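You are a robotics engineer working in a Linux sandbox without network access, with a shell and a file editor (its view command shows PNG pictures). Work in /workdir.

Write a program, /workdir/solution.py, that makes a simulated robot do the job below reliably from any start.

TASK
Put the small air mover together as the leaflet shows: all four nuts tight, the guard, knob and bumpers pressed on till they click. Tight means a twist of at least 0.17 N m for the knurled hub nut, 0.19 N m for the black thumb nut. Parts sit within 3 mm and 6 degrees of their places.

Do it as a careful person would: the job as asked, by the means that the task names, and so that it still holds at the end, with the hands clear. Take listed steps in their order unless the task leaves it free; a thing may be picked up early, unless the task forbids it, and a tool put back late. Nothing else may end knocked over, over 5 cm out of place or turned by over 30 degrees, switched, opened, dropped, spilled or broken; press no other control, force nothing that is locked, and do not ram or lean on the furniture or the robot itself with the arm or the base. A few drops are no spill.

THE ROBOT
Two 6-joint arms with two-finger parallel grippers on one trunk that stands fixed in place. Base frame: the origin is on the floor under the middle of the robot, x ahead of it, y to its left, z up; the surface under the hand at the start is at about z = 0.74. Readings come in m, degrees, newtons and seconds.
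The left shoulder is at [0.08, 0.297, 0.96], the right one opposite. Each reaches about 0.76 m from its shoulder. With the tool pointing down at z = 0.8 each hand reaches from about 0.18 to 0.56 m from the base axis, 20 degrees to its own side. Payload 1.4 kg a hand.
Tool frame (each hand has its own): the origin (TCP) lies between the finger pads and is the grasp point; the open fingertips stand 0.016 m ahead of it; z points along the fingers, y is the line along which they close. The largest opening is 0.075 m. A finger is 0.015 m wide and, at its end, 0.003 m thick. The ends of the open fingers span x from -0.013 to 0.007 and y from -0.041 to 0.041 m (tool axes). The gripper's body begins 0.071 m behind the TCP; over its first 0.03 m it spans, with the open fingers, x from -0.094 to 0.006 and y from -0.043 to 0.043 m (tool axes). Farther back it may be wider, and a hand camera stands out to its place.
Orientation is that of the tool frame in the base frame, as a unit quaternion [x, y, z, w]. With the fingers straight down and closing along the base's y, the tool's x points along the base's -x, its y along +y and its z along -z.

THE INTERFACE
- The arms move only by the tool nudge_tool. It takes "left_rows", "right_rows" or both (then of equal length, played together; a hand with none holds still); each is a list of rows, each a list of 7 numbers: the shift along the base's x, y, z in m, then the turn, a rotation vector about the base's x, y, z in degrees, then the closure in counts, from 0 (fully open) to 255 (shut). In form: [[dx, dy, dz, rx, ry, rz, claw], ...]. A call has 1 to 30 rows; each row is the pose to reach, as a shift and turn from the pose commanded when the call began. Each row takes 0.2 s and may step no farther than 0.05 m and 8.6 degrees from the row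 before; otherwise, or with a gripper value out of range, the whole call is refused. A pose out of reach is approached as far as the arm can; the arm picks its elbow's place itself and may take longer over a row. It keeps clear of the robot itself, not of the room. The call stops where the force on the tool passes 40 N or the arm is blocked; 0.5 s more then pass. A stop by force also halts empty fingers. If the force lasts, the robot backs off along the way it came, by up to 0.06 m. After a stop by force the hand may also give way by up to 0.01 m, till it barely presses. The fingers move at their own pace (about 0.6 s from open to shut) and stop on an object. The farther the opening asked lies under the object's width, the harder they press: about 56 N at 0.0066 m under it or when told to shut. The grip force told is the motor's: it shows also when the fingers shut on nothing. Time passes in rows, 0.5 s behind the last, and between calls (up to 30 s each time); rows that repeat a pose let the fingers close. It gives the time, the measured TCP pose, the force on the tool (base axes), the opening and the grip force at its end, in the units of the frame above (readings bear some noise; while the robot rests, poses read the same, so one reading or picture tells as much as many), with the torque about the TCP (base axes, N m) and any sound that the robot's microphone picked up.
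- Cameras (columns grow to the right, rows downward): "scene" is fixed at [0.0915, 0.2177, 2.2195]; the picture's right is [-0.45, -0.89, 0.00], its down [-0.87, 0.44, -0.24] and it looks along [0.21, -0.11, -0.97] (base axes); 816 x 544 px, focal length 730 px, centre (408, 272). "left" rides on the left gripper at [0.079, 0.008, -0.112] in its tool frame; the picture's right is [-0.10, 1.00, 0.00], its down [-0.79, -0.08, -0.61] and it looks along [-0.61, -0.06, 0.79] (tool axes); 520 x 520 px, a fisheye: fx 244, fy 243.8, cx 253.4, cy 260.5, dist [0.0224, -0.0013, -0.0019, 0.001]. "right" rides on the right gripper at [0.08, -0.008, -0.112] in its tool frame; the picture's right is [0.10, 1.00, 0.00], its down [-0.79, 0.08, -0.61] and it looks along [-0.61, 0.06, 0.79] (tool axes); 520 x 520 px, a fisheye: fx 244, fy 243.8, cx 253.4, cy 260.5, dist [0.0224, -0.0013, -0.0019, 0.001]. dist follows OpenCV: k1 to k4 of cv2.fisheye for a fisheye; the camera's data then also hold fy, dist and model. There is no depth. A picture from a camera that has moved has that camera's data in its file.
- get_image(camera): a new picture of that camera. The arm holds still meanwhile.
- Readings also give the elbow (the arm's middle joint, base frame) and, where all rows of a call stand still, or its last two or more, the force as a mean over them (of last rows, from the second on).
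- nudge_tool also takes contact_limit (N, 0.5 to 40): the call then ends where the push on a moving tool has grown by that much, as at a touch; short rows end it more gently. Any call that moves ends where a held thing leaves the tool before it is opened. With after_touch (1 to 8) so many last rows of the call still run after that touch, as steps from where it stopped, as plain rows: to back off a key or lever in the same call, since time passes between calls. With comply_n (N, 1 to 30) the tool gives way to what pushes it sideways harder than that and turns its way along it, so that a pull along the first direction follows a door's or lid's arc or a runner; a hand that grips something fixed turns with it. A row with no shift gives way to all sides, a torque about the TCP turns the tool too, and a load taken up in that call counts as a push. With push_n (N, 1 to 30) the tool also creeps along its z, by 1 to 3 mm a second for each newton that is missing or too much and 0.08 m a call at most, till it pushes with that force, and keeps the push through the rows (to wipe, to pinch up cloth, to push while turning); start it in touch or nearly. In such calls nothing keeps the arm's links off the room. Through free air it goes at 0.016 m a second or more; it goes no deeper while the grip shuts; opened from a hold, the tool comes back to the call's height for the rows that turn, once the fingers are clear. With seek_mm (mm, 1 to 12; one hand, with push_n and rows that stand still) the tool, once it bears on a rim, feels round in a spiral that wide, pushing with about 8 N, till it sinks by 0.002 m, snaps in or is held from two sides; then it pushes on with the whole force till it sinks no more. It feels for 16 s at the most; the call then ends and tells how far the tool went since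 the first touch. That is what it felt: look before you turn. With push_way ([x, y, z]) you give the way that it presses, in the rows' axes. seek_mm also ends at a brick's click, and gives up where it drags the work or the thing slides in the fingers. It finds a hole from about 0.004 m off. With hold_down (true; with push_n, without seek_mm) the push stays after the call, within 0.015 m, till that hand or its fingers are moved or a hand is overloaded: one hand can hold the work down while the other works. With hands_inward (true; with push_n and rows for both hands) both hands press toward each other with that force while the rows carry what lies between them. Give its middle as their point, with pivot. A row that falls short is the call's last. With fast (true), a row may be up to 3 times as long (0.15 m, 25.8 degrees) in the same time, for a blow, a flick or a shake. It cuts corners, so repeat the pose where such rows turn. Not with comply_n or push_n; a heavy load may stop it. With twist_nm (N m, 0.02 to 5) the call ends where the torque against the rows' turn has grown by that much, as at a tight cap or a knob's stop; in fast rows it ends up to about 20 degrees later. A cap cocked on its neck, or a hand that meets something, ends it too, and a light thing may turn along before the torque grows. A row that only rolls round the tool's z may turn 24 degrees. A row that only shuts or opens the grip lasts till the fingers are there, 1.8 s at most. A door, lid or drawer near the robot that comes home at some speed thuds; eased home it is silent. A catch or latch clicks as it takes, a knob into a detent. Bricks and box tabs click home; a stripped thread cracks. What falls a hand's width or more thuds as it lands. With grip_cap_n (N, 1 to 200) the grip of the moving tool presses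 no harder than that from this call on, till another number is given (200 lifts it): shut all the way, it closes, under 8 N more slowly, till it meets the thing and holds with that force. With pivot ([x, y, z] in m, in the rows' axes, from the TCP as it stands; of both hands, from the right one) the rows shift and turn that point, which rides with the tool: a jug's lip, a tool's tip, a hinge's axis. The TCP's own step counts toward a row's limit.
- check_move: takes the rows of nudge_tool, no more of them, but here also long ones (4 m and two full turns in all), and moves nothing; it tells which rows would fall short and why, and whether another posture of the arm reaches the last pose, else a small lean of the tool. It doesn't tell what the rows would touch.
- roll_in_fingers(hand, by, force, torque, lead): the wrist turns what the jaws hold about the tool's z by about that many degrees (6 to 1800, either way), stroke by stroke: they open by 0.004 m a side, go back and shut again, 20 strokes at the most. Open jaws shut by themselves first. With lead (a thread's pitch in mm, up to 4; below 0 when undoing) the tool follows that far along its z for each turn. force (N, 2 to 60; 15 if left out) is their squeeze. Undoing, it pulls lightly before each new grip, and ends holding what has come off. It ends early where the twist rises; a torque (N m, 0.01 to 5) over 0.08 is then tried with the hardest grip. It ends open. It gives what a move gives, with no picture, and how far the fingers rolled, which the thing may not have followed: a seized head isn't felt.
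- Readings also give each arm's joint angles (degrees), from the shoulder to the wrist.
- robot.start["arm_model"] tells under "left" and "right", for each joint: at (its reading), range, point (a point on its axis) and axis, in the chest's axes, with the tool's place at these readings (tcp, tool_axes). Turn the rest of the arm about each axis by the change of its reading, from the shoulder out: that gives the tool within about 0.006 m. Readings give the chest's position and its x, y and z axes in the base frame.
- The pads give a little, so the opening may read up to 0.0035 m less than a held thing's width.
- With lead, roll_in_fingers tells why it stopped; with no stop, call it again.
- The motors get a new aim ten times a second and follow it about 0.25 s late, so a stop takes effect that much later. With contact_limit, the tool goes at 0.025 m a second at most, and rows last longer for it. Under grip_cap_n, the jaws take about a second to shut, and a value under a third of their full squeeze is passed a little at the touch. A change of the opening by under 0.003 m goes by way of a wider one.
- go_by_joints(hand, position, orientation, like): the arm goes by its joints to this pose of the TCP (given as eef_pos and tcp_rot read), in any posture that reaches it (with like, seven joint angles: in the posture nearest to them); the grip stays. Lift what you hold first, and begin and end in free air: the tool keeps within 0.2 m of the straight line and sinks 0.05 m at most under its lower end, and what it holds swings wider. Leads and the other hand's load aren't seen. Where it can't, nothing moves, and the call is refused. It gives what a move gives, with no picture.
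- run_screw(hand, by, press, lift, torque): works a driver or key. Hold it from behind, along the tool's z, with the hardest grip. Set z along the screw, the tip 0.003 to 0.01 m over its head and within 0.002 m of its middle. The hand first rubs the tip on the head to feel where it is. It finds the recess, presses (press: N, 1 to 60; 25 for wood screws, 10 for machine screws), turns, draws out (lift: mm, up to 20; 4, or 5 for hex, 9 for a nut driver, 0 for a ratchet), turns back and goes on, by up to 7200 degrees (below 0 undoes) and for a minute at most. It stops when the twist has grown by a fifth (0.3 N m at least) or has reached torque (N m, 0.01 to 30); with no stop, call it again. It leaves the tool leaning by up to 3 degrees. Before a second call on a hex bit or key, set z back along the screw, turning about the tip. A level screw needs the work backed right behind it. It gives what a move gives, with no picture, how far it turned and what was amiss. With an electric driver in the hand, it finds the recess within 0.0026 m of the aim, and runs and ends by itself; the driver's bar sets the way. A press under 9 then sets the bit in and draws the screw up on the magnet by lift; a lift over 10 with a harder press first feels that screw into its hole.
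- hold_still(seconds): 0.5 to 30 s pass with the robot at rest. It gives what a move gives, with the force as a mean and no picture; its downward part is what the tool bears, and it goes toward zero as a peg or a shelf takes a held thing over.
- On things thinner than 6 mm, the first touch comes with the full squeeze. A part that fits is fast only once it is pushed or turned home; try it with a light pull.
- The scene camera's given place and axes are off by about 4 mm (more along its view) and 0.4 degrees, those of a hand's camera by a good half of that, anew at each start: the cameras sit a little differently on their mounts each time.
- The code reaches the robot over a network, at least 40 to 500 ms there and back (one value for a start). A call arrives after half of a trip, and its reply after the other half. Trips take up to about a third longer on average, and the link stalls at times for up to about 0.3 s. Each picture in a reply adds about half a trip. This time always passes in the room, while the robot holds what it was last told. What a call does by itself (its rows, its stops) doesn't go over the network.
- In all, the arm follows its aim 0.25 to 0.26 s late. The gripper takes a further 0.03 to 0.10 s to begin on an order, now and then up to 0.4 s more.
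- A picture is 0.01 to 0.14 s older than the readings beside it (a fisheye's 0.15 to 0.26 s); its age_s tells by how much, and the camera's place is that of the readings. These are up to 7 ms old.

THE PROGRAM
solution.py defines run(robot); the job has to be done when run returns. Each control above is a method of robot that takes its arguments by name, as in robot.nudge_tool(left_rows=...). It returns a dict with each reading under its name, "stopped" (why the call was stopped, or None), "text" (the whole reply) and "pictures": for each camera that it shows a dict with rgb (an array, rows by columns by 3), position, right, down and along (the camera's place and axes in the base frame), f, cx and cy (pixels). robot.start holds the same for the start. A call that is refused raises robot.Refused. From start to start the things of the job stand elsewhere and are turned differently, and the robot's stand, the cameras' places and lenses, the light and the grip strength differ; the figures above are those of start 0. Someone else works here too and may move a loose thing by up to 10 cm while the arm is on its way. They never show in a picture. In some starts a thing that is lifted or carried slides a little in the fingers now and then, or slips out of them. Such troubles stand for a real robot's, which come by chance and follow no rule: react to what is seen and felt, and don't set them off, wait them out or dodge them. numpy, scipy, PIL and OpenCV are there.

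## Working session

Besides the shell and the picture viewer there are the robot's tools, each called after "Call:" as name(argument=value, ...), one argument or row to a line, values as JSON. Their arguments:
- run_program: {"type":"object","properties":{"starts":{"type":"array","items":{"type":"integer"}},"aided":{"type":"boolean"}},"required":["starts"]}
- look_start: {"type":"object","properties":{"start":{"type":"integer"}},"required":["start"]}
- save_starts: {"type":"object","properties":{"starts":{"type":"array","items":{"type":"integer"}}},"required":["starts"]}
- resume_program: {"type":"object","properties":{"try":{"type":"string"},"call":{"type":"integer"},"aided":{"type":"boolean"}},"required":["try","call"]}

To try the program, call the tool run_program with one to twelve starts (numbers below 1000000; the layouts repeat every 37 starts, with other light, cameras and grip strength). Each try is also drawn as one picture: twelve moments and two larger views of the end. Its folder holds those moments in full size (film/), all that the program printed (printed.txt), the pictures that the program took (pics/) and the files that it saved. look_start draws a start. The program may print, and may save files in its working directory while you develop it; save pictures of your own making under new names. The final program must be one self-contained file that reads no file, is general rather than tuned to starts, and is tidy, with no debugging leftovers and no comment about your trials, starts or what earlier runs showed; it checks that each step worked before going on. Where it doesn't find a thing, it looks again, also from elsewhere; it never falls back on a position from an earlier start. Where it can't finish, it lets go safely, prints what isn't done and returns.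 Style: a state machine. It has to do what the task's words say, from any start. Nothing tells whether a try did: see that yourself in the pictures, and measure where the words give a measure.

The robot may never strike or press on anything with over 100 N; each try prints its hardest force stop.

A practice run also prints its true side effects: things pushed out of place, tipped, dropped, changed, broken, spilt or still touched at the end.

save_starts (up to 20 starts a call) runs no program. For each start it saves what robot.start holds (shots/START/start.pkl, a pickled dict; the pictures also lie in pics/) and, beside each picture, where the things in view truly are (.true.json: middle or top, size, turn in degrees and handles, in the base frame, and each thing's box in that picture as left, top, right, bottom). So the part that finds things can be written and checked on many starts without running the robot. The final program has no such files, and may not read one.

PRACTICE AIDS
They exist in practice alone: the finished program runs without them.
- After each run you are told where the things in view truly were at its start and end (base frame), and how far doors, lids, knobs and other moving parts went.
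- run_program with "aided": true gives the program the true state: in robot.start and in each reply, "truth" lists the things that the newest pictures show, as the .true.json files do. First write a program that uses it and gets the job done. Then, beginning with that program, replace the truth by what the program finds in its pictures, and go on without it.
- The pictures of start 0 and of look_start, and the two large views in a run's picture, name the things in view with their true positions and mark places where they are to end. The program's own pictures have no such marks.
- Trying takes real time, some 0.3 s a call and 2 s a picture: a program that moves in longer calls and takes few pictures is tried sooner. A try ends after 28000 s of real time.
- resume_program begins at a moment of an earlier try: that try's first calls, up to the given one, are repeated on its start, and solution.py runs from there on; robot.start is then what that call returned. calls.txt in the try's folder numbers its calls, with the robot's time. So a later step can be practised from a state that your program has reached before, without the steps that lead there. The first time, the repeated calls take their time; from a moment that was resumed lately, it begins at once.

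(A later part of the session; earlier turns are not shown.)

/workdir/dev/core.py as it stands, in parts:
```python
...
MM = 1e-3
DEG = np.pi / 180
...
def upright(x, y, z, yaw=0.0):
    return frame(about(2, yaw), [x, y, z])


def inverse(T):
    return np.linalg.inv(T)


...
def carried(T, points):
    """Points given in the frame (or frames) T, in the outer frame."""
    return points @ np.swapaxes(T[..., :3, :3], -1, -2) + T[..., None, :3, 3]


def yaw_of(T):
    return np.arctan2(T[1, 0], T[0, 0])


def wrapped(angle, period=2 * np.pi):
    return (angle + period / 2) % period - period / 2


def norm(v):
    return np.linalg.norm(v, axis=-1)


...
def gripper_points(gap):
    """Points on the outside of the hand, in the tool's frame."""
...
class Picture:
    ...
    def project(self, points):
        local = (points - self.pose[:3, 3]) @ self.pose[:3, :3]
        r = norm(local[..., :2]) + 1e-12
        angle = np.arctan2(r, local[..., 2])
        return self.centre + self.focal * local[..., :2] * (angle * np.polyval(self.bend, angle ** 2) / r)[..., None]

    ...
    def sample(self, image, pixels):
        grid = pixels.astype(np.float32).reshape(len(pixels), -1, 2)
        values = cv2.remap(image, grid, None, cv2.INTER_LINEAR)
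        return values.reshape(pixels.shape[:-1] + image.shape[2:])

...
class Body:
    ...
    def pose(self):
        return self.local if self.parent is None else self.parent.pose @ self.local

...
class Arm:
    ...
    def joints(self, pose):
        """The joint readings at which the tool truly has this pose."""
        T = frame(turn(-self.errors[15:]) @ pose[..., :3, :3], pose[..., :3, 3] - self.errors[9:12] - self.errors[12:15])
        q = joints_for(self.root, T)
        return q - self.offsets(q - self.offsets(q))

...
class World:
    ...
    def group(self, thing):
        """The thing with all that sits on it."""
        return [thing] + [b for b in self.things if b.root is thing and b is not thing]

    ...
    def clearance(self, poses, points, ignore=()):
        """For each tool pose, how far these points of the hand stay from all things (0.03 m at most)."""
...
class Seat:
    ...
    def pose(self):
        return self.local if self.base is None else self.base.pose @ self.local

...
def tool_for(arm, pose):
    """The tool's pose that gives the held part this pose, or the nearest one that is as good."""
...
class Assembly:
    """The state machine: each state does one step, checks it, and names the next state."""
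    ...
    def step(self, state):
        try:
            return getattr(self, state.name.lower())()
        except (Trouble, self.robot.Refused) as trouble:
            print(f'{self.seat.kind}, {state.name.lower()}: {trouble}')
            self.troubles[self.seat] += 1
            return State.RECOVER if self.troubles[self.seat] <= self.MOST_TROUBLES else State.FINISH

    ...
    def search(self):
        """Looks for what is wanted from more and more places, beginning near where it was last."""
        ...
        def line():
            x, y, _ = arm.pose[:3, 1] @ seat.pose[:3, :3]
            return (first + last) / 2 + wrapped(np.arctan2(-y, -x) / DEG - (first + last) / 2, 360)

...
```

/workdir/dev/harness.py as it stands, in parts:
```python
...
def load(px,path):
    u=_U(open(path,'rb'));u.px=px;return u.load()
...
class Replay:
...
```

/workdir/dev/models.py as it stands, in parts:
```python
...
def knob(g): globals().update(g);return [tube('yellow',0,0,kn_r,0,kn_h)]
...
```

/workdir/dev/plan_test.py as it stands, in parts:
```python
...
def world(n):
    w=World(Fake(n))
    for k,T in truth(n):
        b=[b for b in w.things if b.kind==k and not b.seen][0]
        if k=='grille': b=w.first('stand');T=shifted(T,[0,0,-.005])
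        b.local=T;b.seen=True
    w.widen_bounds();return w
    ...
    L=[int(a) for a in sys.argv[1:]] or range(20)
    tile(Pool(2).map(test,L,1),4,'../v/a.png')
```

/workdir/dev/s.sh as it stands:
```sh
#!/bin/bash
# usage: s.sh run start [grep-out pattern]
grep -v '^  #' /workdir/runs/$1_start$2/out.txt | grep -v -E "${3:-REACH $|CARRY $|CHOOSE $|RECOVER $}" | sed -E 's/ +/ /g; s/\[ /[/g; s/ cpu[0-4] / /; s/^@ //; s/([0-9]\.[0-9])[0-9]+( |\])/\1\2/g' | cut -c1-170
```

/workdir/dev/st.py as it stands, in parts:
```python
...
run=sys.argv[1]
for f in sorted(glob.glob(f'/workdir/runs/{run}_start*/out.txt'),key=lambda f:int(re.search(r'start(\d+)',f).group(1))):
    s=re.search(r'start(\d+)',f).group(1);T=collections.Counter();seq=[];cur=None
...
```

View /workdir/v/a.png

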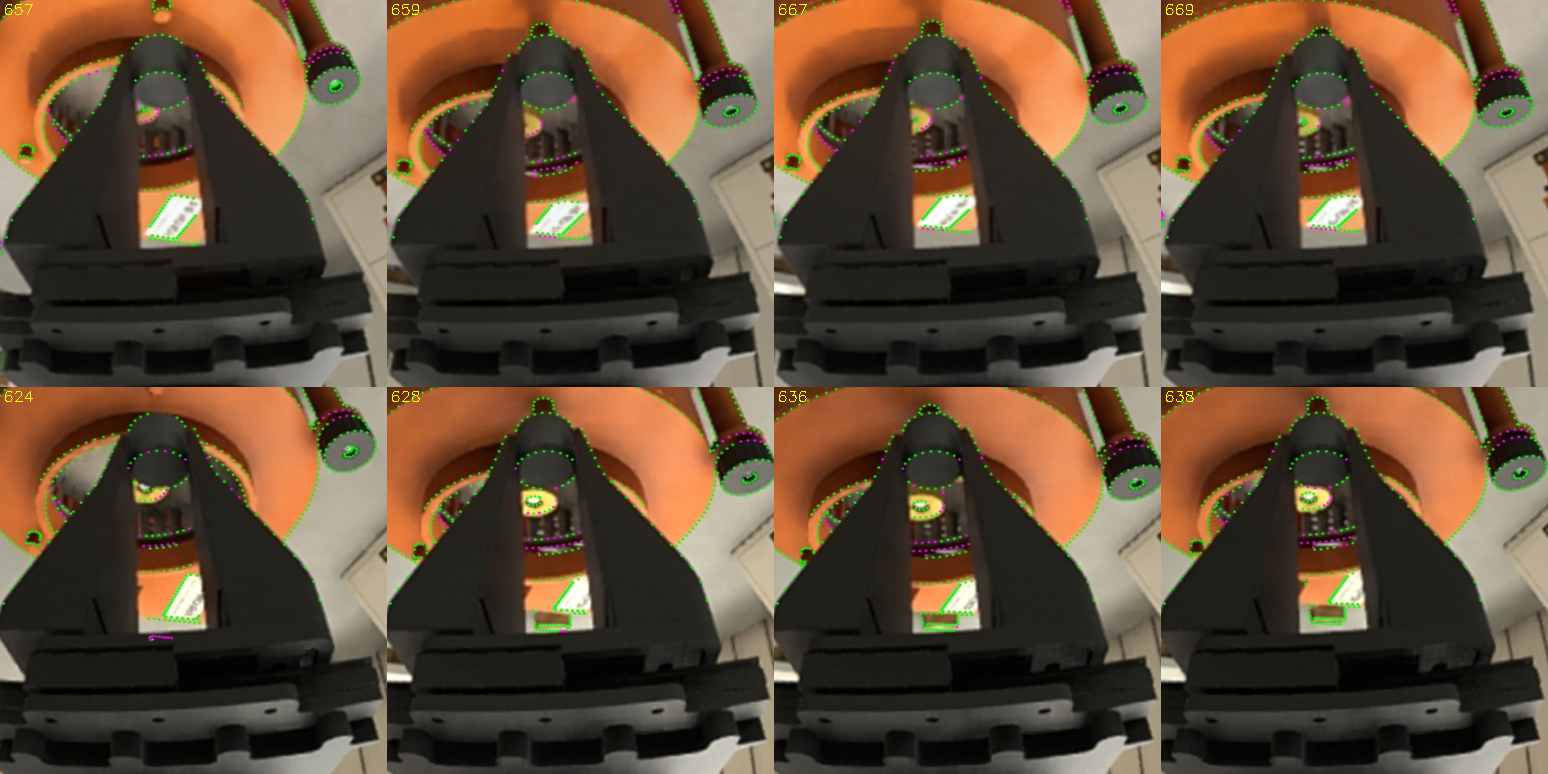

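```bash
cd /workdir/dev; cat > b1.py <<'EOF'
from harness import *
from core import *
import glob,re
run,kind=sys.argv[1:3]
for s in sys.argv[3:]:
    d=f'/workdir/runs/{run}_start{s}';L=open(d+'/out.txt').read().split('\n');k=0
    for i,l in enumerate(L):
        m=re.match(rf'@ (\d+)-(\d+) .* {kind} ALIGN',l)
        if not m: continue
        A,st=load(None,f'{d}/snap/{int(m.group(1)):04d}.pkl')
        if A.leg.seat.base is None or A.leg.seat.attempts%4 or A.leg.seat.attempts>8: continue
        p=A.arm.held;tips=carried(inverse(p.local),np.array([[7,0,16],[-7,0,16]])*MM)*1e3
        ins=[];j=i+1
        while not L[j].startswith('@'): ins.append(L[j]);j+=1
        z0=float(re.search(r'miss \[ *\S+ +\S+ +([-\d.]+)',l).group(1));pre=[x for x in L[:i] if '->' in x][-1]
        zz=lambda x:float(re.search(r'-> \[ *\S+ +\S+ +([-\d.]+)',x).group(1));F=lambda x:float(re.search(r'F\[ *\S+ +\S+ +([-\d.]+)',x).group(1))
        print(s,m.group(1),A.arm.name[0],f"tilt {np.degrees(np.arccos(-A.arm.pose[2,2])):.0f} seat {A.leg.seat.local[:2,3]*1e3} id{A.world.things.index(p)} tips z {tips[:,2]} g{A.arm.gap*1e3:.1f}",' '.join(f"{z0+zz(x)-zz(pre):.1f}/{F(x):.0f}{'C' if 'snap' in x or 'click' in x else ''}" for x in ins if '->' in x))
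EOF
python b1.py 017 bumper 0 1 2 6 8 10 12 15 18 19; grep -h -o -E "(click|snap)[^|]*" ../runs/017_start*/out.txt | sort | uniq -c; grep -h -E "sound|hear" ../runs/017_start0/out.txt | sed 's/.*Mz//' | cut -c10-200 | sort | uniq -c | sort -rn | head
```

```text
0 635 l tilt 20 seat [24.97 68.6 ] id15 tips z [2.74 7.55] g19.2 6.7/13 5.0/13 -1.1/12C
0 656 l tilt 9 seat [-71.89 -12.68] id16 tips z [3.76 6.09] g18.3 2.1/2 -0.7/4 -1.3/8 -2.2/18 -2.6/21 0.1/-1 12.5/-2
0 698 l tilt 17 seat [-71.89 -12.68] id16 tips z [3.06 7.33] g18.3 5.1/16 4.4/22 6.5/1 10.6/-4
0 753 l tilt 10 seat [-71.89 -12.68] id16 tips z [3.32 5.67] g18.4 1.2/2 -0.7/5 -1.5/13 -2.3/18 -2.9/23 -0.5/3 11.6/-3
0 1131 r tilt 1 seat [ 46.92 -55.92] id16 tips z [2.5  2.55] g18.5 1.8/3 -0.7/3C
1 607 r tilt 10 seat [24.97 68.6 ] id17 tips z [3.76 6.19] g19.0 1.6/2C
1 623 l tilt 10 seat [-71.89 -12.68] id15 tips z [2.42 4.87] g19.0 2.6/2 0.2/4 -0.6/10 -1.1/15 -1.7/21 1.4/-0 10.7/-3
1 670 l tilt 21 seat [-71.89 -12.68] id15 tips z [ 5.34 10.39] g19.0 4.5/9 3.8/16 3.0/20 6.0/-0 10.5/-3
1 728 l tilt 10 seat [-71.89 -12.68] id15 tips z [3.14 5.53] g18.5 1.5/1 0.0/7 -0.5/12 -1.6/16 -2.1/21 0.4/0 9.8/-3
1 965 l tilt 20 seat [ 46.92 -55.92] id16 tips z [4.49 9.36] g18.9 7.9/14 7.1/16 6.3/20 -1.3/14C
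2 824 l tilt 10 seat [24.97 68.6 ] id16 tips z [4.96 7.44] g18.9 2.6/3 -0.6/4 -2.3/6C
2 862 r tilt 10 seat [-71.89 -12.68] id17 tips z [3.62 6.08] g18.9 1.5/2 -1.3/5C
2 879 l tilt 20 seat [ 46.92 -55.92] id15 tips z [4.09 8.91] g18.5 2.6/3 1.1/10C
6 754 l tilt 30 seat [24.97 68.6 ] id17 tips z [ 3.41 10.37] g18.5 6.6/10 5.4/13 -0.8/8 -1.7/13 -2.3/16 -3.0/19 -3.9/22C
6 779 l tilt 10 seat [-71.89 -12.68] id16 tips z [3.35 5.78] g18.8 0.3/4 -0.9/7C
6 796 l tilt 30 seat [ 46.92 -55.92] id15 tips z [ 4.04 11.07] g19.2 8.4/14 8.0/13 7.5/18 6.8/20 11.4/0 13.3/-4
6 872 r tilt 2 seat [ 46.92 -55.92] id15 tips z [2.9  2.72] g18.8 4.8/11 4.1/13 3.2/14 2.7/21 6.5/-1 11.3/-2
8 867 l tilt 29 seat [24.97 68.6 ] id16 tips z [ 4.1  11.09] g19.0 2.0/2 0.2/6C
8 883 l tilt 1 seat [-71.89 -12.68] id15 tips z [3.04 2.95] g18.7 2.7/2 0.2/2 -1.7/3 -3.0/11C
8 902 l tilt 21 seat [ 46.92 -55.92] id17 tips z [4.51 9.36] g18.5 2.3/1 0.3/3C
10 818 r tilt 31 seat [24.97 68.6 ] id16 tips z [ 4.04 11.09] g18.8 2.0/3 -0.4/4C
10 850 r tilt 29 seat [-71.89 -12.68] id15 tips z [ 3.55 10.46] g18.5 6.4/11 2.2/2 -0.9/9C
10 870 l tilt 30 seat [ 46.92 -55.92] id17 tips z [ 3.76 10.81] g18.5 6.2/11 -0.4/5C
12 683 l tilt 38 seat [24.97 68.6 ] id15 tips z [ 3.84 12.52] g18.7 7.6/9 6.0/12 0.0/7C
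12 703 l tilt 9 seat [-71.89 -12.68] id16 tips z [3.59 6.04] g18.6 1.3/3 -0.3/10 -0.8/13 -1.7/18 -2.3/19 -2.8/23 0.5/4 9.7/-3
12 745 l tilt 20 seat [-71.89 -12.68] id16 tips z [1.99 6.84] g18.6 6.4/13 0.5/6 -0.4/14 -1.0/17 -1.8/21 1.4/4 9.1/-3
12 808 l tilt 10 seat [-71.89 -12.68] id16 tips z [3.3  5.81] g18.5 2.7/2 -0.4/2C
12 840 r tilt 20 seat [ 46.92 -55.92] id17 tips z [3.32 8.12] g18.6 3.1/2 0.9/7C
15 699 l tilt 21 seat [24.97 68.6 ] id15 tips z [3.5  8.36] g18.7 2.4/2C
15 714 l tilt 10 seat [-71.89 -12.68] id16 tips z [3.89 6.31] g18.7 7.2/14 0.2/4 -1.0/10C
15 734 l tilt 0 seat [ 46.92 -55.92] id17 tips z [3.04 3.14] g18.8 2.5/3 -1.1/3C
18 677 r tilt 20 seat [24.97 68.6 ] id15 tips z [3.42 8.26] g18.9 6.4/12 0.4/6C
18 695 l tilt 10 seat [-71.89 -12.68] id16 tips z [3.25 5.74] g18.7 -0.9/-4C
18 725 r tilt 20 seat [ 46.92 -55.92] id17 tips z [3.93 8.68] g18.5 0.7/1 -0.9/5C
19 705 l tilt 10 seat [24.97 68.6 ] id16 tips z [4.01 6.45] g18.7 2.3/3 0.9/4C
19 727 l tilt 10 seat [-71.89 -12.68] id15 tips z [3.1  5.57] g18.6 1.7/3 -0.2/8C
19 746 l tilt 30 seat [ 46.92 -55.92] id17 tips z [ 4.84 11.9 ] g18.6 2.1/5C
     50 snap
      1 5/56  heard: snap
      1 2/55  heard: snap
      1 /55  heard: snap
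      1 .7/50  heard: snap
```

```bash
cd /workdir/dev; cat > b2.py <<'EOF'
from harness import *
from core import *
import glob,re
run,kind=sys.argv[1:3]
for s in sys.argv[3:]:
    d=f'/workdir/runs/{run}_start{s}';L=open(d+'/out.txt').read().split('\n');k=0
    for i,l in enumerate(L):
        m=re.match(rf'@ (\d+)-(\d+) .* {kind} ALIGN',l)
        if not m: continue
        A,st=load(None,f'{d}/snap/{int(m.group(1)):04d}.pkl');seat=A.leg.seat
        if seat.base is None or seat.attempts%4: continue
        p=A.arm.held;T=tool_for(A.arm,seat.pose)
        ins=[];j=i+1
        while not L[j].startswith('@'): ins.append(L[j]);j+=1
        ok=any('snap' in x for x in ins)
        X=inverse(seat.base.pose)@T;head=np.degrees(np.arctan2(-X[1,0],-X[0,0]));inw=np.degrees(np.arctan2(-seat.local[1,3],-seat.local[0,3]))
        cl=A.world.clearance(T[None],gripper_points(.0187),[p])[0]
        F=[re.search(r'F(\[.*?\])',x).group(1) for x in ins if '->' in x and 'F[' in x]
        print(s,m.group(1),A.arm.name[0],f"tilt {np.degrees(np.arccos(-T[2,2])):.0f} peg {np.degrees(np.arctan2(seat.local[1,3],seat.local[0,3]))%360:.0f} head-vs-inward {wrapped(head-inw,360):.0f} clear {cl*1e3:.1f} q {np.degrees(A.arm.joints(T)).round()}",'OK' if ok else 'FAIL')
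EOF
python b2.py 017 bumper 0 1 2 6 8 10 12 15 18 19 | grep -v "peg 70" 
```

```text
0 656 l tilt 9 peg 190 head-vs-inward 15 clear 3.5 q [-34.  34.  88.  49.  -3. -18.] FAIL
0 698 l tilt 18 peg 190 head-vs-inward 21 clear 2.8 q [-33.  27. 101.  36.  -4. -13.] FAIL
0 753 l tilt 10 peg 190 head-vs-inward 10 clear 3.1 q [-34.  34.  88.  49.  -4. -22.] FAIL
0 804 l tilt 19 peg 190 head-vs-inward 22 clear 3.4 q [-33.  25. 103.  34.  -5. -12.] FAIL
0 856 l tilt 10 peg 190 head-vs-inward 10 clear 3.1 q [-34.  34.  89.  49.  -4. -23.] FAIL
0 907 l tilt 18 peg 190 head-vs-inward 24 clear 3.3 q [-33.  26. 102.  35.  -3. -10.] FAIL
0 968 l tilt 10 peg 190 head-vs-inward 10 clear 3.4 q [-34.  34.  89.  49.  -4. -22.] FAIL
0 1015 l tilt 19 peg 190 head-vs-inward 16 clear 4.7 q [-32.  26. 102.  36.  -6. -18.] FAIL
0 1079 l tilt 20 peg 190 head-vs-inward 15 clear 3.7 q [-33.  25. 102.  34.  -7. -19.] FAIL
0 1131 r tilt 0 peg 310 head-vs-inward 1 clear 1.8 q [40. 42. 75. 61.  3. 15.] OK
1 623 l tilt 10 peg 190 head-vs-inward 10 clear 2.2 q [-40.  44.  71.  60.  -6. -27.] FAIL
1 670 l tilt 21 peg 190 head-vs-inward 20 clear 5.1 q [-37.  33.  90.  41.  -8. -19.] FAIL
1 728 l tilt 10 peg 190 head-vs-inward 11 clear 2.9 q [-40.  45.  71.  60.  -6. -27.] FAIL
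1 775 l tilt 18 peg 190 head-vs-inward 21 clear 3.4 q [-38.  37.  84.  47.  -7. -18.] FAIL
1 836 l tilt 10 peg 190 head-vs-inward 15 clear 1.9 q [-39.  45.  71.  60.  -5. -24.] FAIL
1 882 l tilt 21 peg 190 head-vs-inward 27 clear 4.2 q [-38.  33.  91.  39.  -7. -13.] FAIL
1 943 l tilt 20 peg 190 head-vs-inward 14 clear 2.8 q [-38.  36.  86.  45. -10. -25.] OK
1 965 l tilt 20 peg 310 head-vs-inward -155 clear 4.2 q [-50.  55.  52.  68. -19. -61.] OK
2 862 r tilt 10 peg 190 head-vs-inward -15 clear 3.4 q [28. 40. 79. 57.  9. 59.] OK
2 879 l tilt 20 peg 310 head-vs-inward 154 clear 3.8 q [-36.  50.  60.  55.  14.  53.] OK
6 779 l tilt 10 peg 190 head-vs-inward -5 clear 3.1 q [-40.  44.  72.  53.  -1.  -1.] OK
6 796 l tilt 30 peg 310 head-vs-inward -161 clear 3.8 q [-43.  56.  52.  45. -18. -31.] FAIL
6 872 r tilt 1 peg 310 head-vs-inward 4 clear 2.5 q [30. 50. 63. 68.  0. 56.] FAIL
8 883 l tilt 1 peg 190 head-vs-inward 1 clear 2.7 q [-39.  44.  73.  60.  -2.   3.] OK
8 902 l tilt 20 peg 310 head-vs-inward -155 clear 4.2 q [-45.  52.  58.  49. -11. -25.] OK
10 850 r tilt 29 peg 190 head-vs-inward -180 clear 3.3 q [20. 51. 62. 37.  2. -3.] OK
10 870 l tilt 30 peg 310 head-vs-inward -0 clear 3.5 q [-44.  48.  68.  34.   1.   1.] OK
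12 703 l tilt 10 peg 190 head-vs-inward -10 clear 3.3 q [-45.  51.  60.  62.   1.   7.] FAIL
12 745 l tilt 20 peg 190 head-vs-inward -17 clear 1.7 q [-45.  39.  81.  42.   0.   1.] FAIL
12 808 l tilt 10 peg 190 head-vs-inward -5 clear 3.0 q [-44.  51.  59.  62.   2.  12.] OK
12 840 r tilt 20 peg 310 head-vs-inward -15 clear 3.1 q [19. 35. 87. 50. 17. 54.] OK
15 714 l tilt 10 peg 190 head-vs-inward 10 clear 3.6 q [-35.  36.  85.  49.  -6. -40.] OK
15 734 l tilt 0 peg 310 head-vs-inward -0 clear 2.5 q [-44.  47.  67.  63.   0.  78.] OK
18 695 l tilt 10 peg 190 head-vs-inward -10 clear 3.0 q [-46.  54.  53.  62.   2.   8.] OK
18 725 r tilt 20 peg 310 head-vs-inward -10 clear 3.7 q [18. 34. 89. 47. 16. 61.] OK
19 727 l tilt 10 peg 190 head-vs-inward 10 clear 2.9 q [-12.  27.  99.  45.  -1. -15.] OK
19 746 l tilt 30 peg 310 head-vs-inward -155 clear 4.3 q [-20.  34.  91.  36. -22. -48.] OK
```

```bash
cd /workdir/dev; for s in 6 8 10 15; do ./s.sh 017 $s | grep -E "hub nut" | head -12; done; python b1.py 017 'hub nut' 0 1 2 3 6 8 10 12 15 18 19
```

```text
164-164 t332+0 hub nut CHOOSE hub nut r10 cost 1.2 from [0.4 -0.3] to seat dyaw 73
166-171 t337+8 hub nut GRASP gap 23.0
172-175 t348+4 hub nut ALIGN miss [-0.0 0.3 12.2] skew [1.3 0. ] m0.80/34
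175-178 t351+6 hub nut INSERT miss [-1.5 -3.5 9.3] skew [0.7 0. ] m0.80/34
178-181 t357+4 hub nut ALIGN miss [-1.3 -2.1 8.2] skew [0.5 0. ] m0.80/34
181-186 t361+7 hub nut INSERT miss [-2.1 -2.5 2.0] skew [0.4 0. ] m0.74/30
hub nut, release: the part has not stayed on its seat
186-190 t368+6 hub nut RELEASE BAD miss [-1.0 -2.7 -79.7] skew [0.2 0. ] m0.12/39 TRUE [-3.2 -35.8 50. ] yaw 47 tilt 178
hub nut, search: the hub nut is not to be found
194-295 t380+236 cpu66 hub nut SEARCH BAD 
hub nut, search: the hub nut is not to be found
299-401 t621+248 cpu75 hub nut SEARCH BAD 
219-219 t400+0 hub nut CHOOSE hub nut r10 cost 1.2 from [0.3 -0.2] to seat dyaw 75
221-225 t405+8 hub nut GRASP gap 22.4
226-231 t416+6 cpu5 hub nut ALIGN miss [0.6 -0.9 9.5] skew [0.8 0. ] m0.78/32
231-238 t422+12 hub nut INSERT miss [-1.4 -1.8 9.6] skew [0.3 0. ] m0.76/31
238-241 t434+3 hub nut ALIGN miss [-1.8 -2.3 9.8] skew [0.2 0. ] m0.80/33
241-246 t437+7 hub nut INSERT miss [-0.5 -1.1 2.3] skew [0.9 0. ] m0.78/31
hub nut, release: the part has not stayed on its seat
246-250 t444+5 hub nut RELEASE BAD miss [-2.0 -1.4 -79.9] skew [0.4 0. ] m0.19/39 TRUE [-0.7 -32.4 50. ] yaw 137 tilt 178
hub nut, search: the hub nut is not to be found
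254-349 t455+220 cpu63 hub nut SEARCH BAD 
hub nut, search: the hub nut is not to be found
353-449 t680+231 cpu72 hub nut SEARCH BAD 
61-61 t151+0 cpu6 mount ARRANGE hub nut r10 cost 4.9 from [0.4 -0.1] to [0.4 -0.3] dyaw -0
224-224 t460+0 hub nut CHOOSE hub nut r10 cost 1.1 from [0.4 -0.3] to seat dyaw 120
226-230 t465+7 hub nut GRASP gap 21.5
231-234 t476+4 hub nut ALIGN miss [-1.1 -0.3 4.7] skew [2.1 0. ] m0.79/30
234-241 t480+12 hub nut INSERT miss [-2.1 -1.7 9.2] skew [1.2 0. ] m0.78/31
241-248 t493+9 cpu6 hub nut ALIGN miss [-2.2 -0.9 11.3] skew [0.3 0. ] m0.74/29
248-251 t502+5 hub nut INSERT miss [1.4 0.5 -0.4] skew [0.0 0. ] m0.79/30
251-255 t507+6 hub nut RELEASE miss [1.4 0.5 0. ] skew [0.2 0. ] m0.57/40 TRUE [-0.6 0.0 79. ] yaw -104 tilt 0
255-333 t512+172 cpu10 hub nut SCREW turned 2289 z -6.9 m0.7 TRUE [-0.7 -0.9 72. ] yaw -164 tilt 0
168-168 t338+0 hub nut CHOOSE hub nut r10 cost 1.0 from [0.3 -0.2] to seat dyaw 148
170-175 t343+8 hub nut GRASP gap 22.0
176-179 t355+4 hub nut ALIGN miss [-1.2 0.2 10.6] skew [0.1 0. ] m0.80/32
179-182 t358+5 hub nut INSERT miss [-3.0 -0.3 10.7] skew [0.2 0. ] m0.80/32
182-185 t364+4 hub nut ALIGN miss [-0.8 -0.4 13. ] skew [0.5 0. ] m0.76/33
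185-192 t367+11 hub nut INSERT miss [0.0 -0.3 8.8] skew [1.4 0. ] m0.77/31
192-195 t378+4 hub nut ALIGN miss [-0.7 -0.9 9.2] skew [0.1 0. ] m0.80/30
195-198 t382+4 hub nut INSERT miss [0.9 1.1 -1.2] skew [0.0 0. ] m0.84/31
198-202 t386+5 hub nut RELEASE miss [0.8 0.9 0. ] skew [0.0 0. ] m0.86/36 TRUE [0.6 -0.0 79. ] yaw 16 tilt 0
202-268 t391+142 cpu9 hub nut SCREW turned 2220 z -7.4 m0.8 TRUE [0.6 -0.0 72. ] yaw -6 tilt 0
0 145 r tilt 10 seat [0. 0.] id7 tips z [4.27 6.73] g22.8 -0.9/4 -1.7/9
1 126 r tilt 10 seat [0. 0.] id7 tips z [2.27 4.69] g22.7 -0.6/7 -1.1/12
2 194 r tilt 10 seat [0. 0.] id7 tips z [2.52 4.96] g21.6 2.1/12 -2.6/10
3 246 r tilt 10 seat [0. 0.] id7 tips z [1.46 3.76] g22.5 -1.1/7 -1.5/9
6 172 r tilt 11 seat [0. 0.] id7 tips z [2.59 5.12] g23.0 2.5/11 5.4/-1 9.4/-1
8 226 r tilt 10 seat [0. 0.] id7 tips z [3.19 5.59] g22.5 1.5/5 0.5/16 -0.8/20 3.2/-1 6.6/-0
10 231 r tilt 11 seat [0. 0.] id7 tips z [1.94 4.39] g21.5 1.1/10 0.2/14 -1.4/20 2.2/-0 6.0/-1
12 187 r tilt 10 seat [0. 0.] id7 tips z [2.39 4.87] g21.5 -1.2/5 -1.5/6
15 176 r tilt 10 seat [0. 0.] id7 tips z [3.69 6.08] g22.0 3.1/10 7.3/-0 10.7/-3
18 152 r tilt 10 seat [0. 0.] id7 tips z [3.79 6.24] g22.7 -1.6/3 -2.0/4
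19 263 l tilt 20 seat [0. 0.] id7 tips z [3.77 8.64] g22.8 -0.1/10 -1.2/16
```

```bash
cd /workdir/dev; for s in 0 1 2 3 6 8 10 12 15 18 19; do ./s.sh 017 $s | grep -E " knob (ALIGN|INSERT|RELEASE|CHOOSE)" | tail -4 | sed "s/^/s$s /; s/ t[0-9]*+[0-9]* knob//; s/cost.*to seat//" | cut -c1-120; done
```

```text
s0 220-220 CHOOSE knob l30  dyaw -88
s0 227-234 ALIGN miss [0.7 0.1 15.5] skew [0.1 0.2] m0.74/34
s0 234-238 INSERT miss [-0.3 -0.7 -2.3] skew [0.4 -0.3] m0.74/34
s0 238-242 RELEASE miss [-0.0 -0.4 0. ] skew [0.1 -4.3 ] m0.76/40 TRUE [70.5 -116.6 34. ] yaw -0 tilt 0
s1 200-200 CHOOSE knob l20  dyaw -36
s1 208-217 t427+10 cpu6 knob ALIGN miss [-0.8 1.0 15.2] skew [0.1 0.0] m0.76/34
s1 217-222 INSERT miss [-0.0 1.2 -3.2] skew [0.2 0.0] m0.76/34
s1 222-226 RELEASE miss [-0.6 0.2 0. ] skew [0.2 2.0] m0.79/39 TRUE [69.9 -116.1 34. ] yaw 4 tilt 0
s2 271-271 CHOOSE knob l20  dyaw -3
s2 279-282 ALIGN miss [-1.0 0.3 13.3 ] skew [0.9 -0.2] m0.75/38
s2 282-287 INSERT miss [-1.5 0.3 -3.4] skew [0.3 0.3] m0.75/38
s2 287-291 RELEASE miss [-1.0 0.6 -0. ] skew [0.1 0.3] m0.83/40 TRUE [70.7 -115.9 34. ] yaw 1 tilt 0
s3 333-333 CHOOSE knob r0  dyaw -148
s3 342-347 t653+7 cpu5 knob ALIGN miss [-0.1 0.0 15.7] skew [0.1 -0.2] m0.76/33
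s3 347-352 INSERT miss [0.4 -0.1 -4.4] skew [0.5 0.1] m0.76/33
s3 352-356 RELEASE miss [-0.0 -0.4 0. ] skew [0.0 -1.8] m0.79/36 TRUE [69.8 -115.8 34. ] yaw -6 tilt 0
s6 404-404 CHOOSE knob r10  dyaw -102
s6 412-415 ALIGN miss [-0.0 -1.3 15.3 ] skew [0.3 0.0] m0.73/36
s6 415-419 INSERT miss [-0.3 0.5 -2.9] skew [0.3 -0.2] m0.73/36
s6 419-423 RELEASE miss [-0.4 -0.1 0. ] skew [0.1 3.7] m0.80/42 TRUE [69.5 -116.0 34. ] yaw 7 tilt 0
s8 452-452 CHOOSE knob r0  dyaw 38
s8 460-465 t931+7 cpu5 knob ALIGN miss [-0.3 -0.7 15.1] skew [0.1 0.1] m0.75/35
s8 465-471 INSERT miss [-0.2 0.0 -3.8] skew [0.2 -0.4] m0.75/35
s8 471-475 RELEASE miss [-0.4 -0.3 0. ] skew [0.2 1.5] m0.79/34 TRUE [70.0 -116.1 34. ] yaw 2 tilt 0
s10 347-351 INSERT miss [2.6 1.1 14.4] skew [1.4 -0.5 ] m0.70/35
s10 351-354 ALIGN miss [-2.3 0.5 15.9] skew [0.4 1.9] m0.71/35
s10 354-359 INSERT miss [-2.5 1.1 -2.3] skew [0.3 -0.7 ] m0.71/35
s10 359-363 RELEASE miss [-2.2 0.5 -0. ] skew [0.1 1.3 ] m0.83/41 TRUE [70.3 -115.9 34. ] yaw -2 tilt 0
s12 262-262 CHOOSE knob r0  dyaw -96
s12 269-276 ALIGN miss [0.4 0.9 16.6] skew [0.2 0.3] m0.67/35
s12 276-281 INSERT miss [0.6 0.1 -4.2] skew [0.1 -0.3] m0.67/35
s12 281-285 RELEASE BAD miss [-0.1 -0.2 -1.3] skew [0.6 9.6] m0.81/39 TRUE [69.2 -117.6 34. ] yaw 10 tilt 0
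s15 268-268 CHOOSE knob r10  dyaw -106
s15 278-283 ALIGN miss [0.5 -0.8 14.7] skew [0.2 -0.0] m0.68/32
s15 283-287 INSERT miss [-2.9 -0.1 -1.2] skew [0.3 0.0] m0.68/32
s15 287-291 RELEASE miss [-2.0 -0.0 -0. ] skew [0.1 -1.9] m0.77/40 TRUE [69.7 -116.7 34. ] yaw -3 tilt 0
s18 249-249 CHOOSE knob r20  dyaw -100
s18 258-261 ALIGN miss [-0.2 0.7 17.4] skew [0.3 -1.6] m0.64/32
s18 261-266 INSERT miss [0.7 -0.7 -4.3] skew [0.4 -0.0] m0.64/32
s18 266-270 RELEASE BAD miss [0.3 -0.3 -1.6] skew [0.8 10. ] m0.78/41 TRUE [70.9 -115.8 34. ] yaw 14 tilt 0
s19 337-337 CHOOSE knob l0  dyaw 174
s19 345-348 ALIGN miss [0.6 0.8 15.3] skew [0.6 -0.2] m0.62/36
s19 348-353 INSERT miss [-1.8 -0.0 -2.5] skew [0.2 0.2] m0.62/36
s19 353-357 RELEASE miss [-0.1 -0.0 0. ] skew [0.0 4.2] m0.79/38 TRUE [70.0 -116.1 34. ] yaw 4 tilt 0
```

```bash
cd /workdir/dev; cp core.py core_017.py; cat > kn.py <<'EOF'
from harness import *
from core import *
import re,copy
def job(s):
    d=f'/workdir/runs/017_start{s}';L=open(d+'/out.txt').read()
    n=int(re.findall(r'@ (\d+)-\d+ .* knob CHOOSE',L)[-1]);end=int(re.findall(r'@ \d+-(\d+) .* knob RELEASE',L)[-1])
    r=Replay(f'017_start{s}',n);A,st=load(r,f'{d}/snap/{n:04d}.pkl');out=[];pt=C.pointer_turn
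    def f(p,knob,bodies):
        off=pt(p,knob,bodies);e=r.L[r.k];t=[t for t in e['r'].get('truth',[]) if 'knob' in t['name']]
        if t:
            q=copy.copy(p);q.mask=None
            out.append(dict(s=s,n=e['n'],p=q,T=knob.pose,off=off,true=t[0]['yaw'],held=A.arm.held is knob,seated=knob.parent is A.shell,gap=A.arm.gap,hand=A.arm.pose))
        return off
    C.pointer_turn=f
    while r.L[r.k]['n']<end: st=C.Assembly.step(A,st)
    C.pointer_turn=pt
    return out
if __name__=='__main__':
    from multiprocessing import Pool
    D=sum(Pool(2).map(job,[0,1,2,3,6,8,10,12,15,18,19],1),[]);pickle.dump(D,open('knob.pkl','wb'))
    for d in D: print(d['s'],d['n'],'H' if d['held'] else 'S' if d['seated'] else 'T',f"{np.degrees(wrapped(yaw_of(d['T'])+(d['off'] or 0)-d['true']*DEG)):.0f}",'none' if d['off'] is None else '',end=' | ')
EOF
export OMP_NUM_THREADS=1 OPENBLAS_NUM_THREADS=1; time python kn.py
```

```text
knob, release: the part sits askew
knob, release: the part sits askew
0 222 T -2  | 0 224 T -4  | 0 228 H -2  | 0 230 H -0  | 0 232 H 0  | 0 234 H 0  | 0 242 S -4  | 1 203 T 0  | 1 205 T -2  | 1 209 H -3  | 1 211 H -3  | 1 213 H -5  | 1 215 H -5  | 1 217 H -5  | 1 226 S -2  | 2 274 T 2  | 2 276 T 4  | 2 280 H -1  | 2 282 H 0  | 2 291 S -0  | 3 336 T 1  | 3 338 T 1  | 3 343 H 6  | 3 345 H 7  | 3 347 H 7  | 3 356 S 5  | 6 407 T -3  | 6 409 T -3  | 6 413 H -7  | 6 415 H -7  | 6 423 S -3  | 8 455 T 0  | 8 457 T 0  | 8 461 H -3  | 8 463 H -2  | 8 465 H -2  | 8 475 S -0  | 10 338 T 1  | 10 340 T -1  | 10 345 H 4  | 10 347 H 1  | 10 352 H -0  | 10 354 H 2  | 10 363 S 3  | 12 264 T -3  | 12 266 T -5  | 12 270 H -9  | 12 272 H -9  | 12 274 H -10  | 12 276 H -11  | 12 285 S -1  | 15 272 T 2  | 15 274 T 4  | 15 279 H 3  | 15 281 H 3  | 15 283 H 2  | 15 291 S 1  | 18 252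 T -8  | 18 254 T -10  | 18 259 H -10  | 18 261 H -13  | 18 270 S -3  | 19 339 T -2  | 19 341 T -2  | 19 346 H -4  | 19 348 H -4  | 19 357 S -0  | 
real	0m32.669s
user	0m51.325s
sys	0m6.854s
```

```bash
cd /workdir/dev; cat > kn2.py <<'EOF'
from harness import *
from core import *
D=pickle.load(open('knob.pkl','rb'));ims=[]
for d in D:
    if d['s'] not in (3,6,12,18) : continue
    if sum(1 for x in ims if x[0]==(d['s'],d['held'],d['seated']))>=(2 if not d['seated'] else 1): continue
    p=d['p'];T=d['T'];T=upright(*T[:3,3],d['true']*DEG) if not d['held'] else T@upright(0,0,0,d['true']*DEG-yaw_of(T))
    g=(np.arange(300)-149.5)*.12*MM;P=np.stack(np.broadcast_arrays(g[None,:],-g[:,None],17.4*MM),-1)
    im=p.sample(p.rgb,p.project(carried(T,P.reshape(-1,3))).reshape(300,300,2));im=np.clip(im*200/np.percentile(im,97),0,255).astype(np.uint8)[:,:,::-1].copy()
    cv2.circle(im,(150,150),int(13.4/.12),(255,0,0),1);cv2.line(im,(150,0),(150,35),(0,0,255),1);cv2.line(im,(150,145),(150,300),(0,0,255),1)
    cv2.putText(im,f"{d['s']} {d['n']} {'H' if d['held'] else 'S' if d['seated'] else 'T'}",(3,14),0,.5,(255,255,255))
    ims.append(((d['s'],d['held'],d['seated']),im))
ims=[i for _,i in ims];cv2.imwrite('../v/a.png',np.vstack([np.hstack(ims[k:k+5]) for k in range(0,20,5)]))
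EOF
python kn2.py
```

```text
(no output)
```

View /workdir/v/a.png

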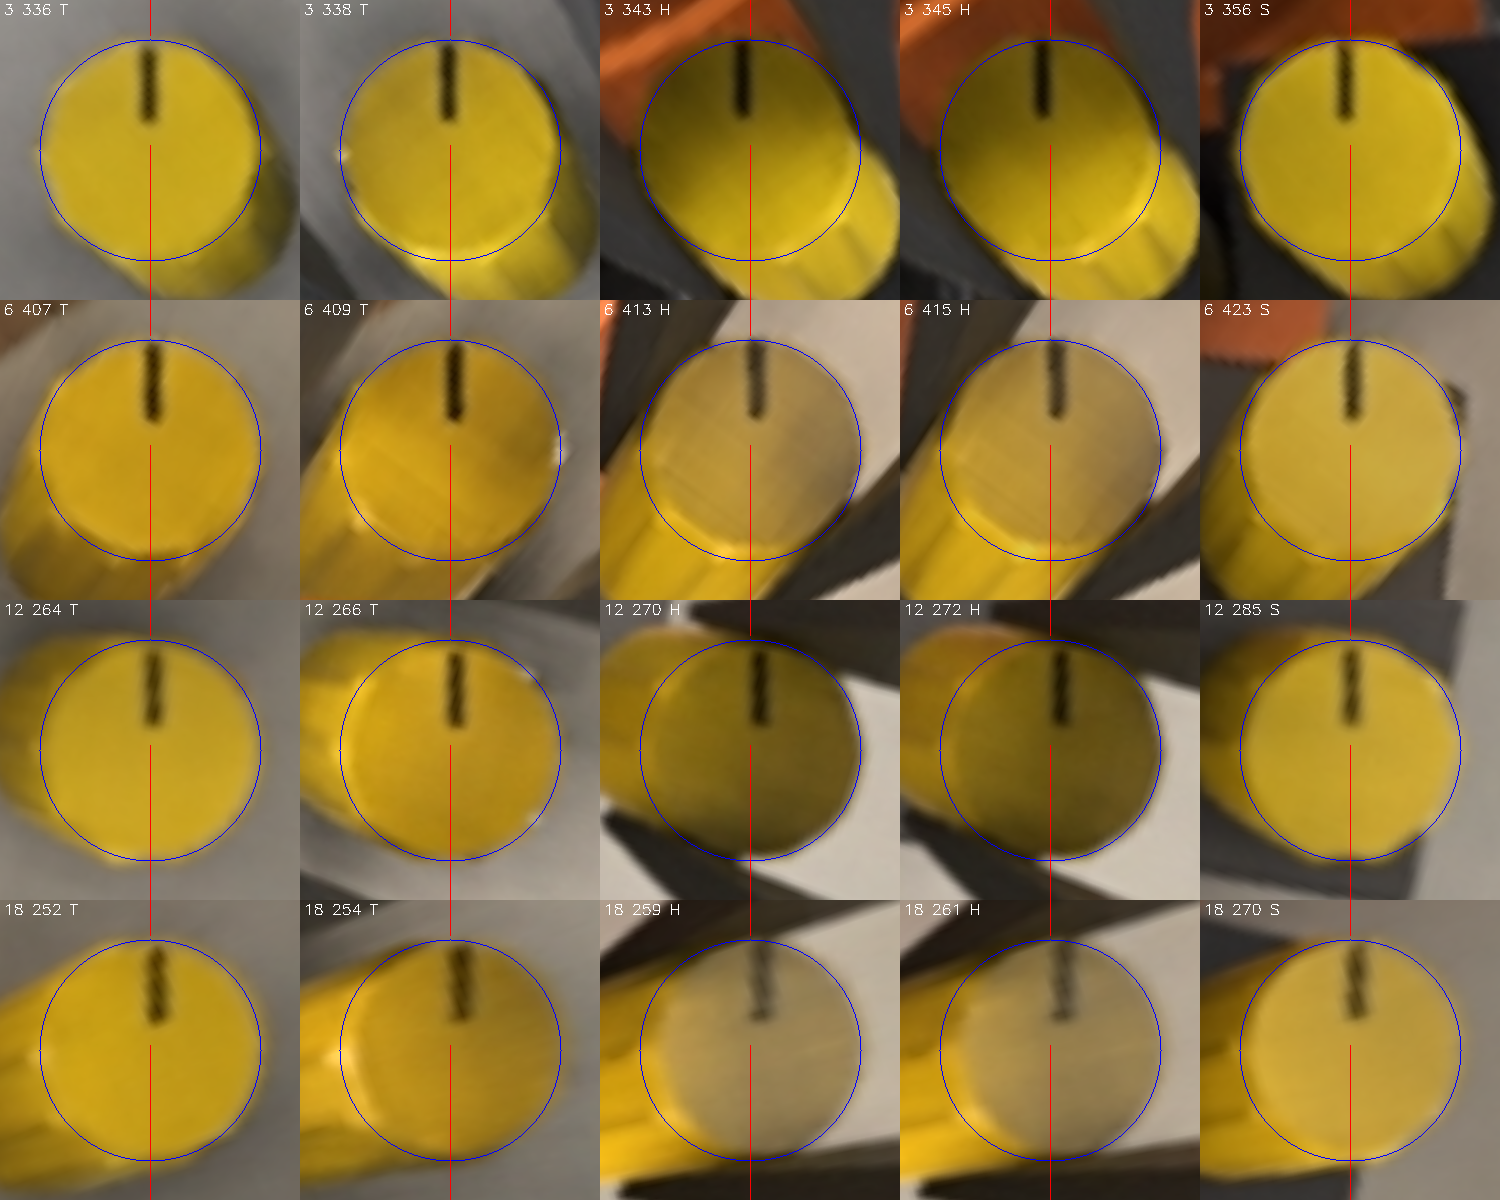

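```bash
cd /workdir/dev; cat > kn3.py <<'EOF'
from harness import *
from core import *
D=pickle.load(open('knob.pkl','rb'))
def refine(p,T,h,w):
    radii,across=np.arange(4.5,11.6,.5),np.arange(-3,3.01,.25)
    P=np.stack(np.broadcast_arrays(-across,radii[:,None],h),-1)*MM
    light=p.sample(p.colour,p.project(carried(T,P.reshape(-1,3))))[:,:2].mean(1).reshape(len(radii),-1)
    dark=np.maximum(1-light/np.linspace(light[:,0],light[:,-1],len(across)).T,0)**2
    mid=dark@across/(dark.sum(1)+1e-9)
    return np.polyfit(np.r_[0,radii],np.r_[0,mid],1,w=np.r_[w,np.ones(len(radii))])[0]
for h in (17.4,18,18.4,18.8):
  for w in (0,.15,.3,.6,3):
    E=[]
    for d in D:
        T=d['T']@upright(0,0,0,d['off'])
        for _ in range(2): T=T@upright(0,0,0,refine(d['p'],T,h,w))
        E.append(np.degrees(wrapped(yaw_of(T)-d['true']*DEG)))
    E=np.array(E);H=np.array([d['held'] for d in D])
    print(h,w,f"held rms {np.sqrt((E[H]**2).mean()):.1f} max {abs(E[H]).max():.1f} | other rms {np.sqrt((E[~H]**2).mean()):.1f} max {abs(E[~H]).max():.1f}")
EOF
python kn3.py
```

```text
17.4 0 held rms 2.1 max 4.6 | other rms 0.8 max 1.5
17.4 0.15 held rms 2.0 max 4.6 | other rms 0.7 max 1.3
17.4 0.3 held rms 2.1 max 4.6 | other rms 0.6 max 1.1
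17.4 0.6 held rms 2.3 max 4.7 | other rms 0.7 max 1.6
17.4 3 held rms 4.6 max 10.1 | other rms 2.5 max 8.2
18 0 held rms 2.3 max 4.2 | other rms 0.7 max 1.4
18 0.15 held rms 2.2 max 4.1 | other rms 0.7 max 1.4
18 0.3 held rms 2.1 max 4.0 | other rms 0.7 max 1.6
18 0.6 held rms 2.1 max 3.9 | other rms 0.9 max 2.9
18 3 held rms 4.4 max 8.0 | other rms 2.3 max 7.1
18.4 0 held rms 7.6 max 42.3 | other rms 0.7 max 1.5
18.4 0.15 held rms 7.5 max 41.1 | other rms 0.9 max 3.3
18.4 0.3 held rms 6.9 max 38.0 | other rms 0.9 max 2.3
18.4 0.6 held rms 5.4 max 28.6 | other rms 1.3 max 3.8
18.4 3 held rms 6.4 max 13.1 | other rms 4.0 max 12.1
18.8 0 held rms 10.1 max 28.9 | other rms 4.7 max 21.5
18.8 0.15 held rms 10.5 max 28.6 | other rms 3.8 max 15.2
18.8 0.3 held rms 10.7 max 27.9 | other rms 4.2 max 20.0
18.8 0.6 held rms 11.0 max 30.6 | other rms 4.6 max 23.8
18.8 3 held rms 6.9 max 16.9 | other rms 5.9 max 17.2
```

```bash
cd /workdir/dev; cat >> kn3.py <<'EOF'
last=None
for d in D:
    T=d['T']@upright(0,0,0,d['off'])
    for _ in range(2): T=T@upright(0,0,0,refine(d['p'],T,17.6,.25))
    e=np.degrees(wrapped(yaw_of(T)-d['true']*DEG));rel=np.degrees(wrapped(d['true']*DEG-np.arctan2(d['hand'][1,1],d['hand'][0,1])))
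    if d['held']: print(f"{d['s']}:{d['n']} err {e:.1f} turn-in-hand {rel-last:.1f} lean {np.degrees(norm(T[:3,2]-UP)):.1f}",end=' | ')
    else: last=rel
EOF
sed -i 's/^for h in (17.4,18,18.4,18.8)/for h in ()/' kn3.py; python kn3.py
```

```text
0:228 err 2.2 turn-in-hand -0.1 lean 2.8 | 0:230 err 1.8 turn-in-hand 0.3 lean 0.3 | 0:232 err 1.1 turn-in-hand 0.0 lean 0.4 | 0:234 err 1.3 turn-in-hand 0.5 lean 0.3 | 1:209 err -3.7 turn-in-hand -0.6 lean 3.6 | 1:211 err -3.9 turn-in-hand -0.2 lean 0.6 | 1:213 err -4.0 turn-in-hand -0.3 lean 0.4 | 1:215 err -4.4 turn-in-hand -0.0 lean 0.5 | 1:217 err -4.1 turn-in-hand -0.1 lean 0.1 | 2:280 err -2.7 turn-in-hand -0.1 lean 2.8 | 2:282 err -2.2 turn-in-hand -1.0 lean 1.0 | 3:343 err 0.5 turn-in-hand 0.3 lean 1.6 | 3:345 err 0.6 turn-in-hand -0.2 lean 0.7 | 3:347 err 0.9 turn-in-hand -0.6 lean 0.2 | 6:413 err 1.3 turn-in-hand -0.2 lean 0.6 | 6:415 err 1.2 turn-in-hand -0.3 lean 0.2 | 8:461 err 0.4 turn-in-hand 0.8 lean 0.4 | 8:463 err 0.7 turn-in-hand 0.5 lean 0.3 | 8:465 err 0.6 turn-in-hand 0.5 lean 0.4 | 10:345 err 1.8 turn-in-hand 1.8 lean 1.7 | 10:347 err 1.5 turn-in-hand 2.0 lean 0.2 | 10:352 err 2.3 turn-in-hand 1.1 lean 1.3 | 10:354 err 1.5 turn-in-hand 1.1 lean 0.5 | 12:270 err -0.5 turn-in-hand -0.3 lean 0.4 | 12:272 err -1.0 turn-in-hand 0.1 lean 0.2 | 12:274 err -0.4 turn-in-hand -0.5 lean 0.1 | 12:276 err -0.8 turn-in-hand -0.0 lean 0.3 | 15:279 err -1.1 turn-in-hand -0.8 lean 1.2 | 15:281 err -1.0 turn-in-hand -1.2 lean 0.2 | 15:283 err -1.8 turn-in-hand -0.5 lean 0.2 | 18:259 err 0.2 turn-in-hand 1.5 lean 1.9 | 18:261 err -0.9 turn-in-hand 2.1 lean 0.4 | 19:346 err -2.0 turn-in-hand -0.2 lean 1.1 | 19:348 err -1.4 turn-in-hand -0.2 lean 0.6 | 
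```

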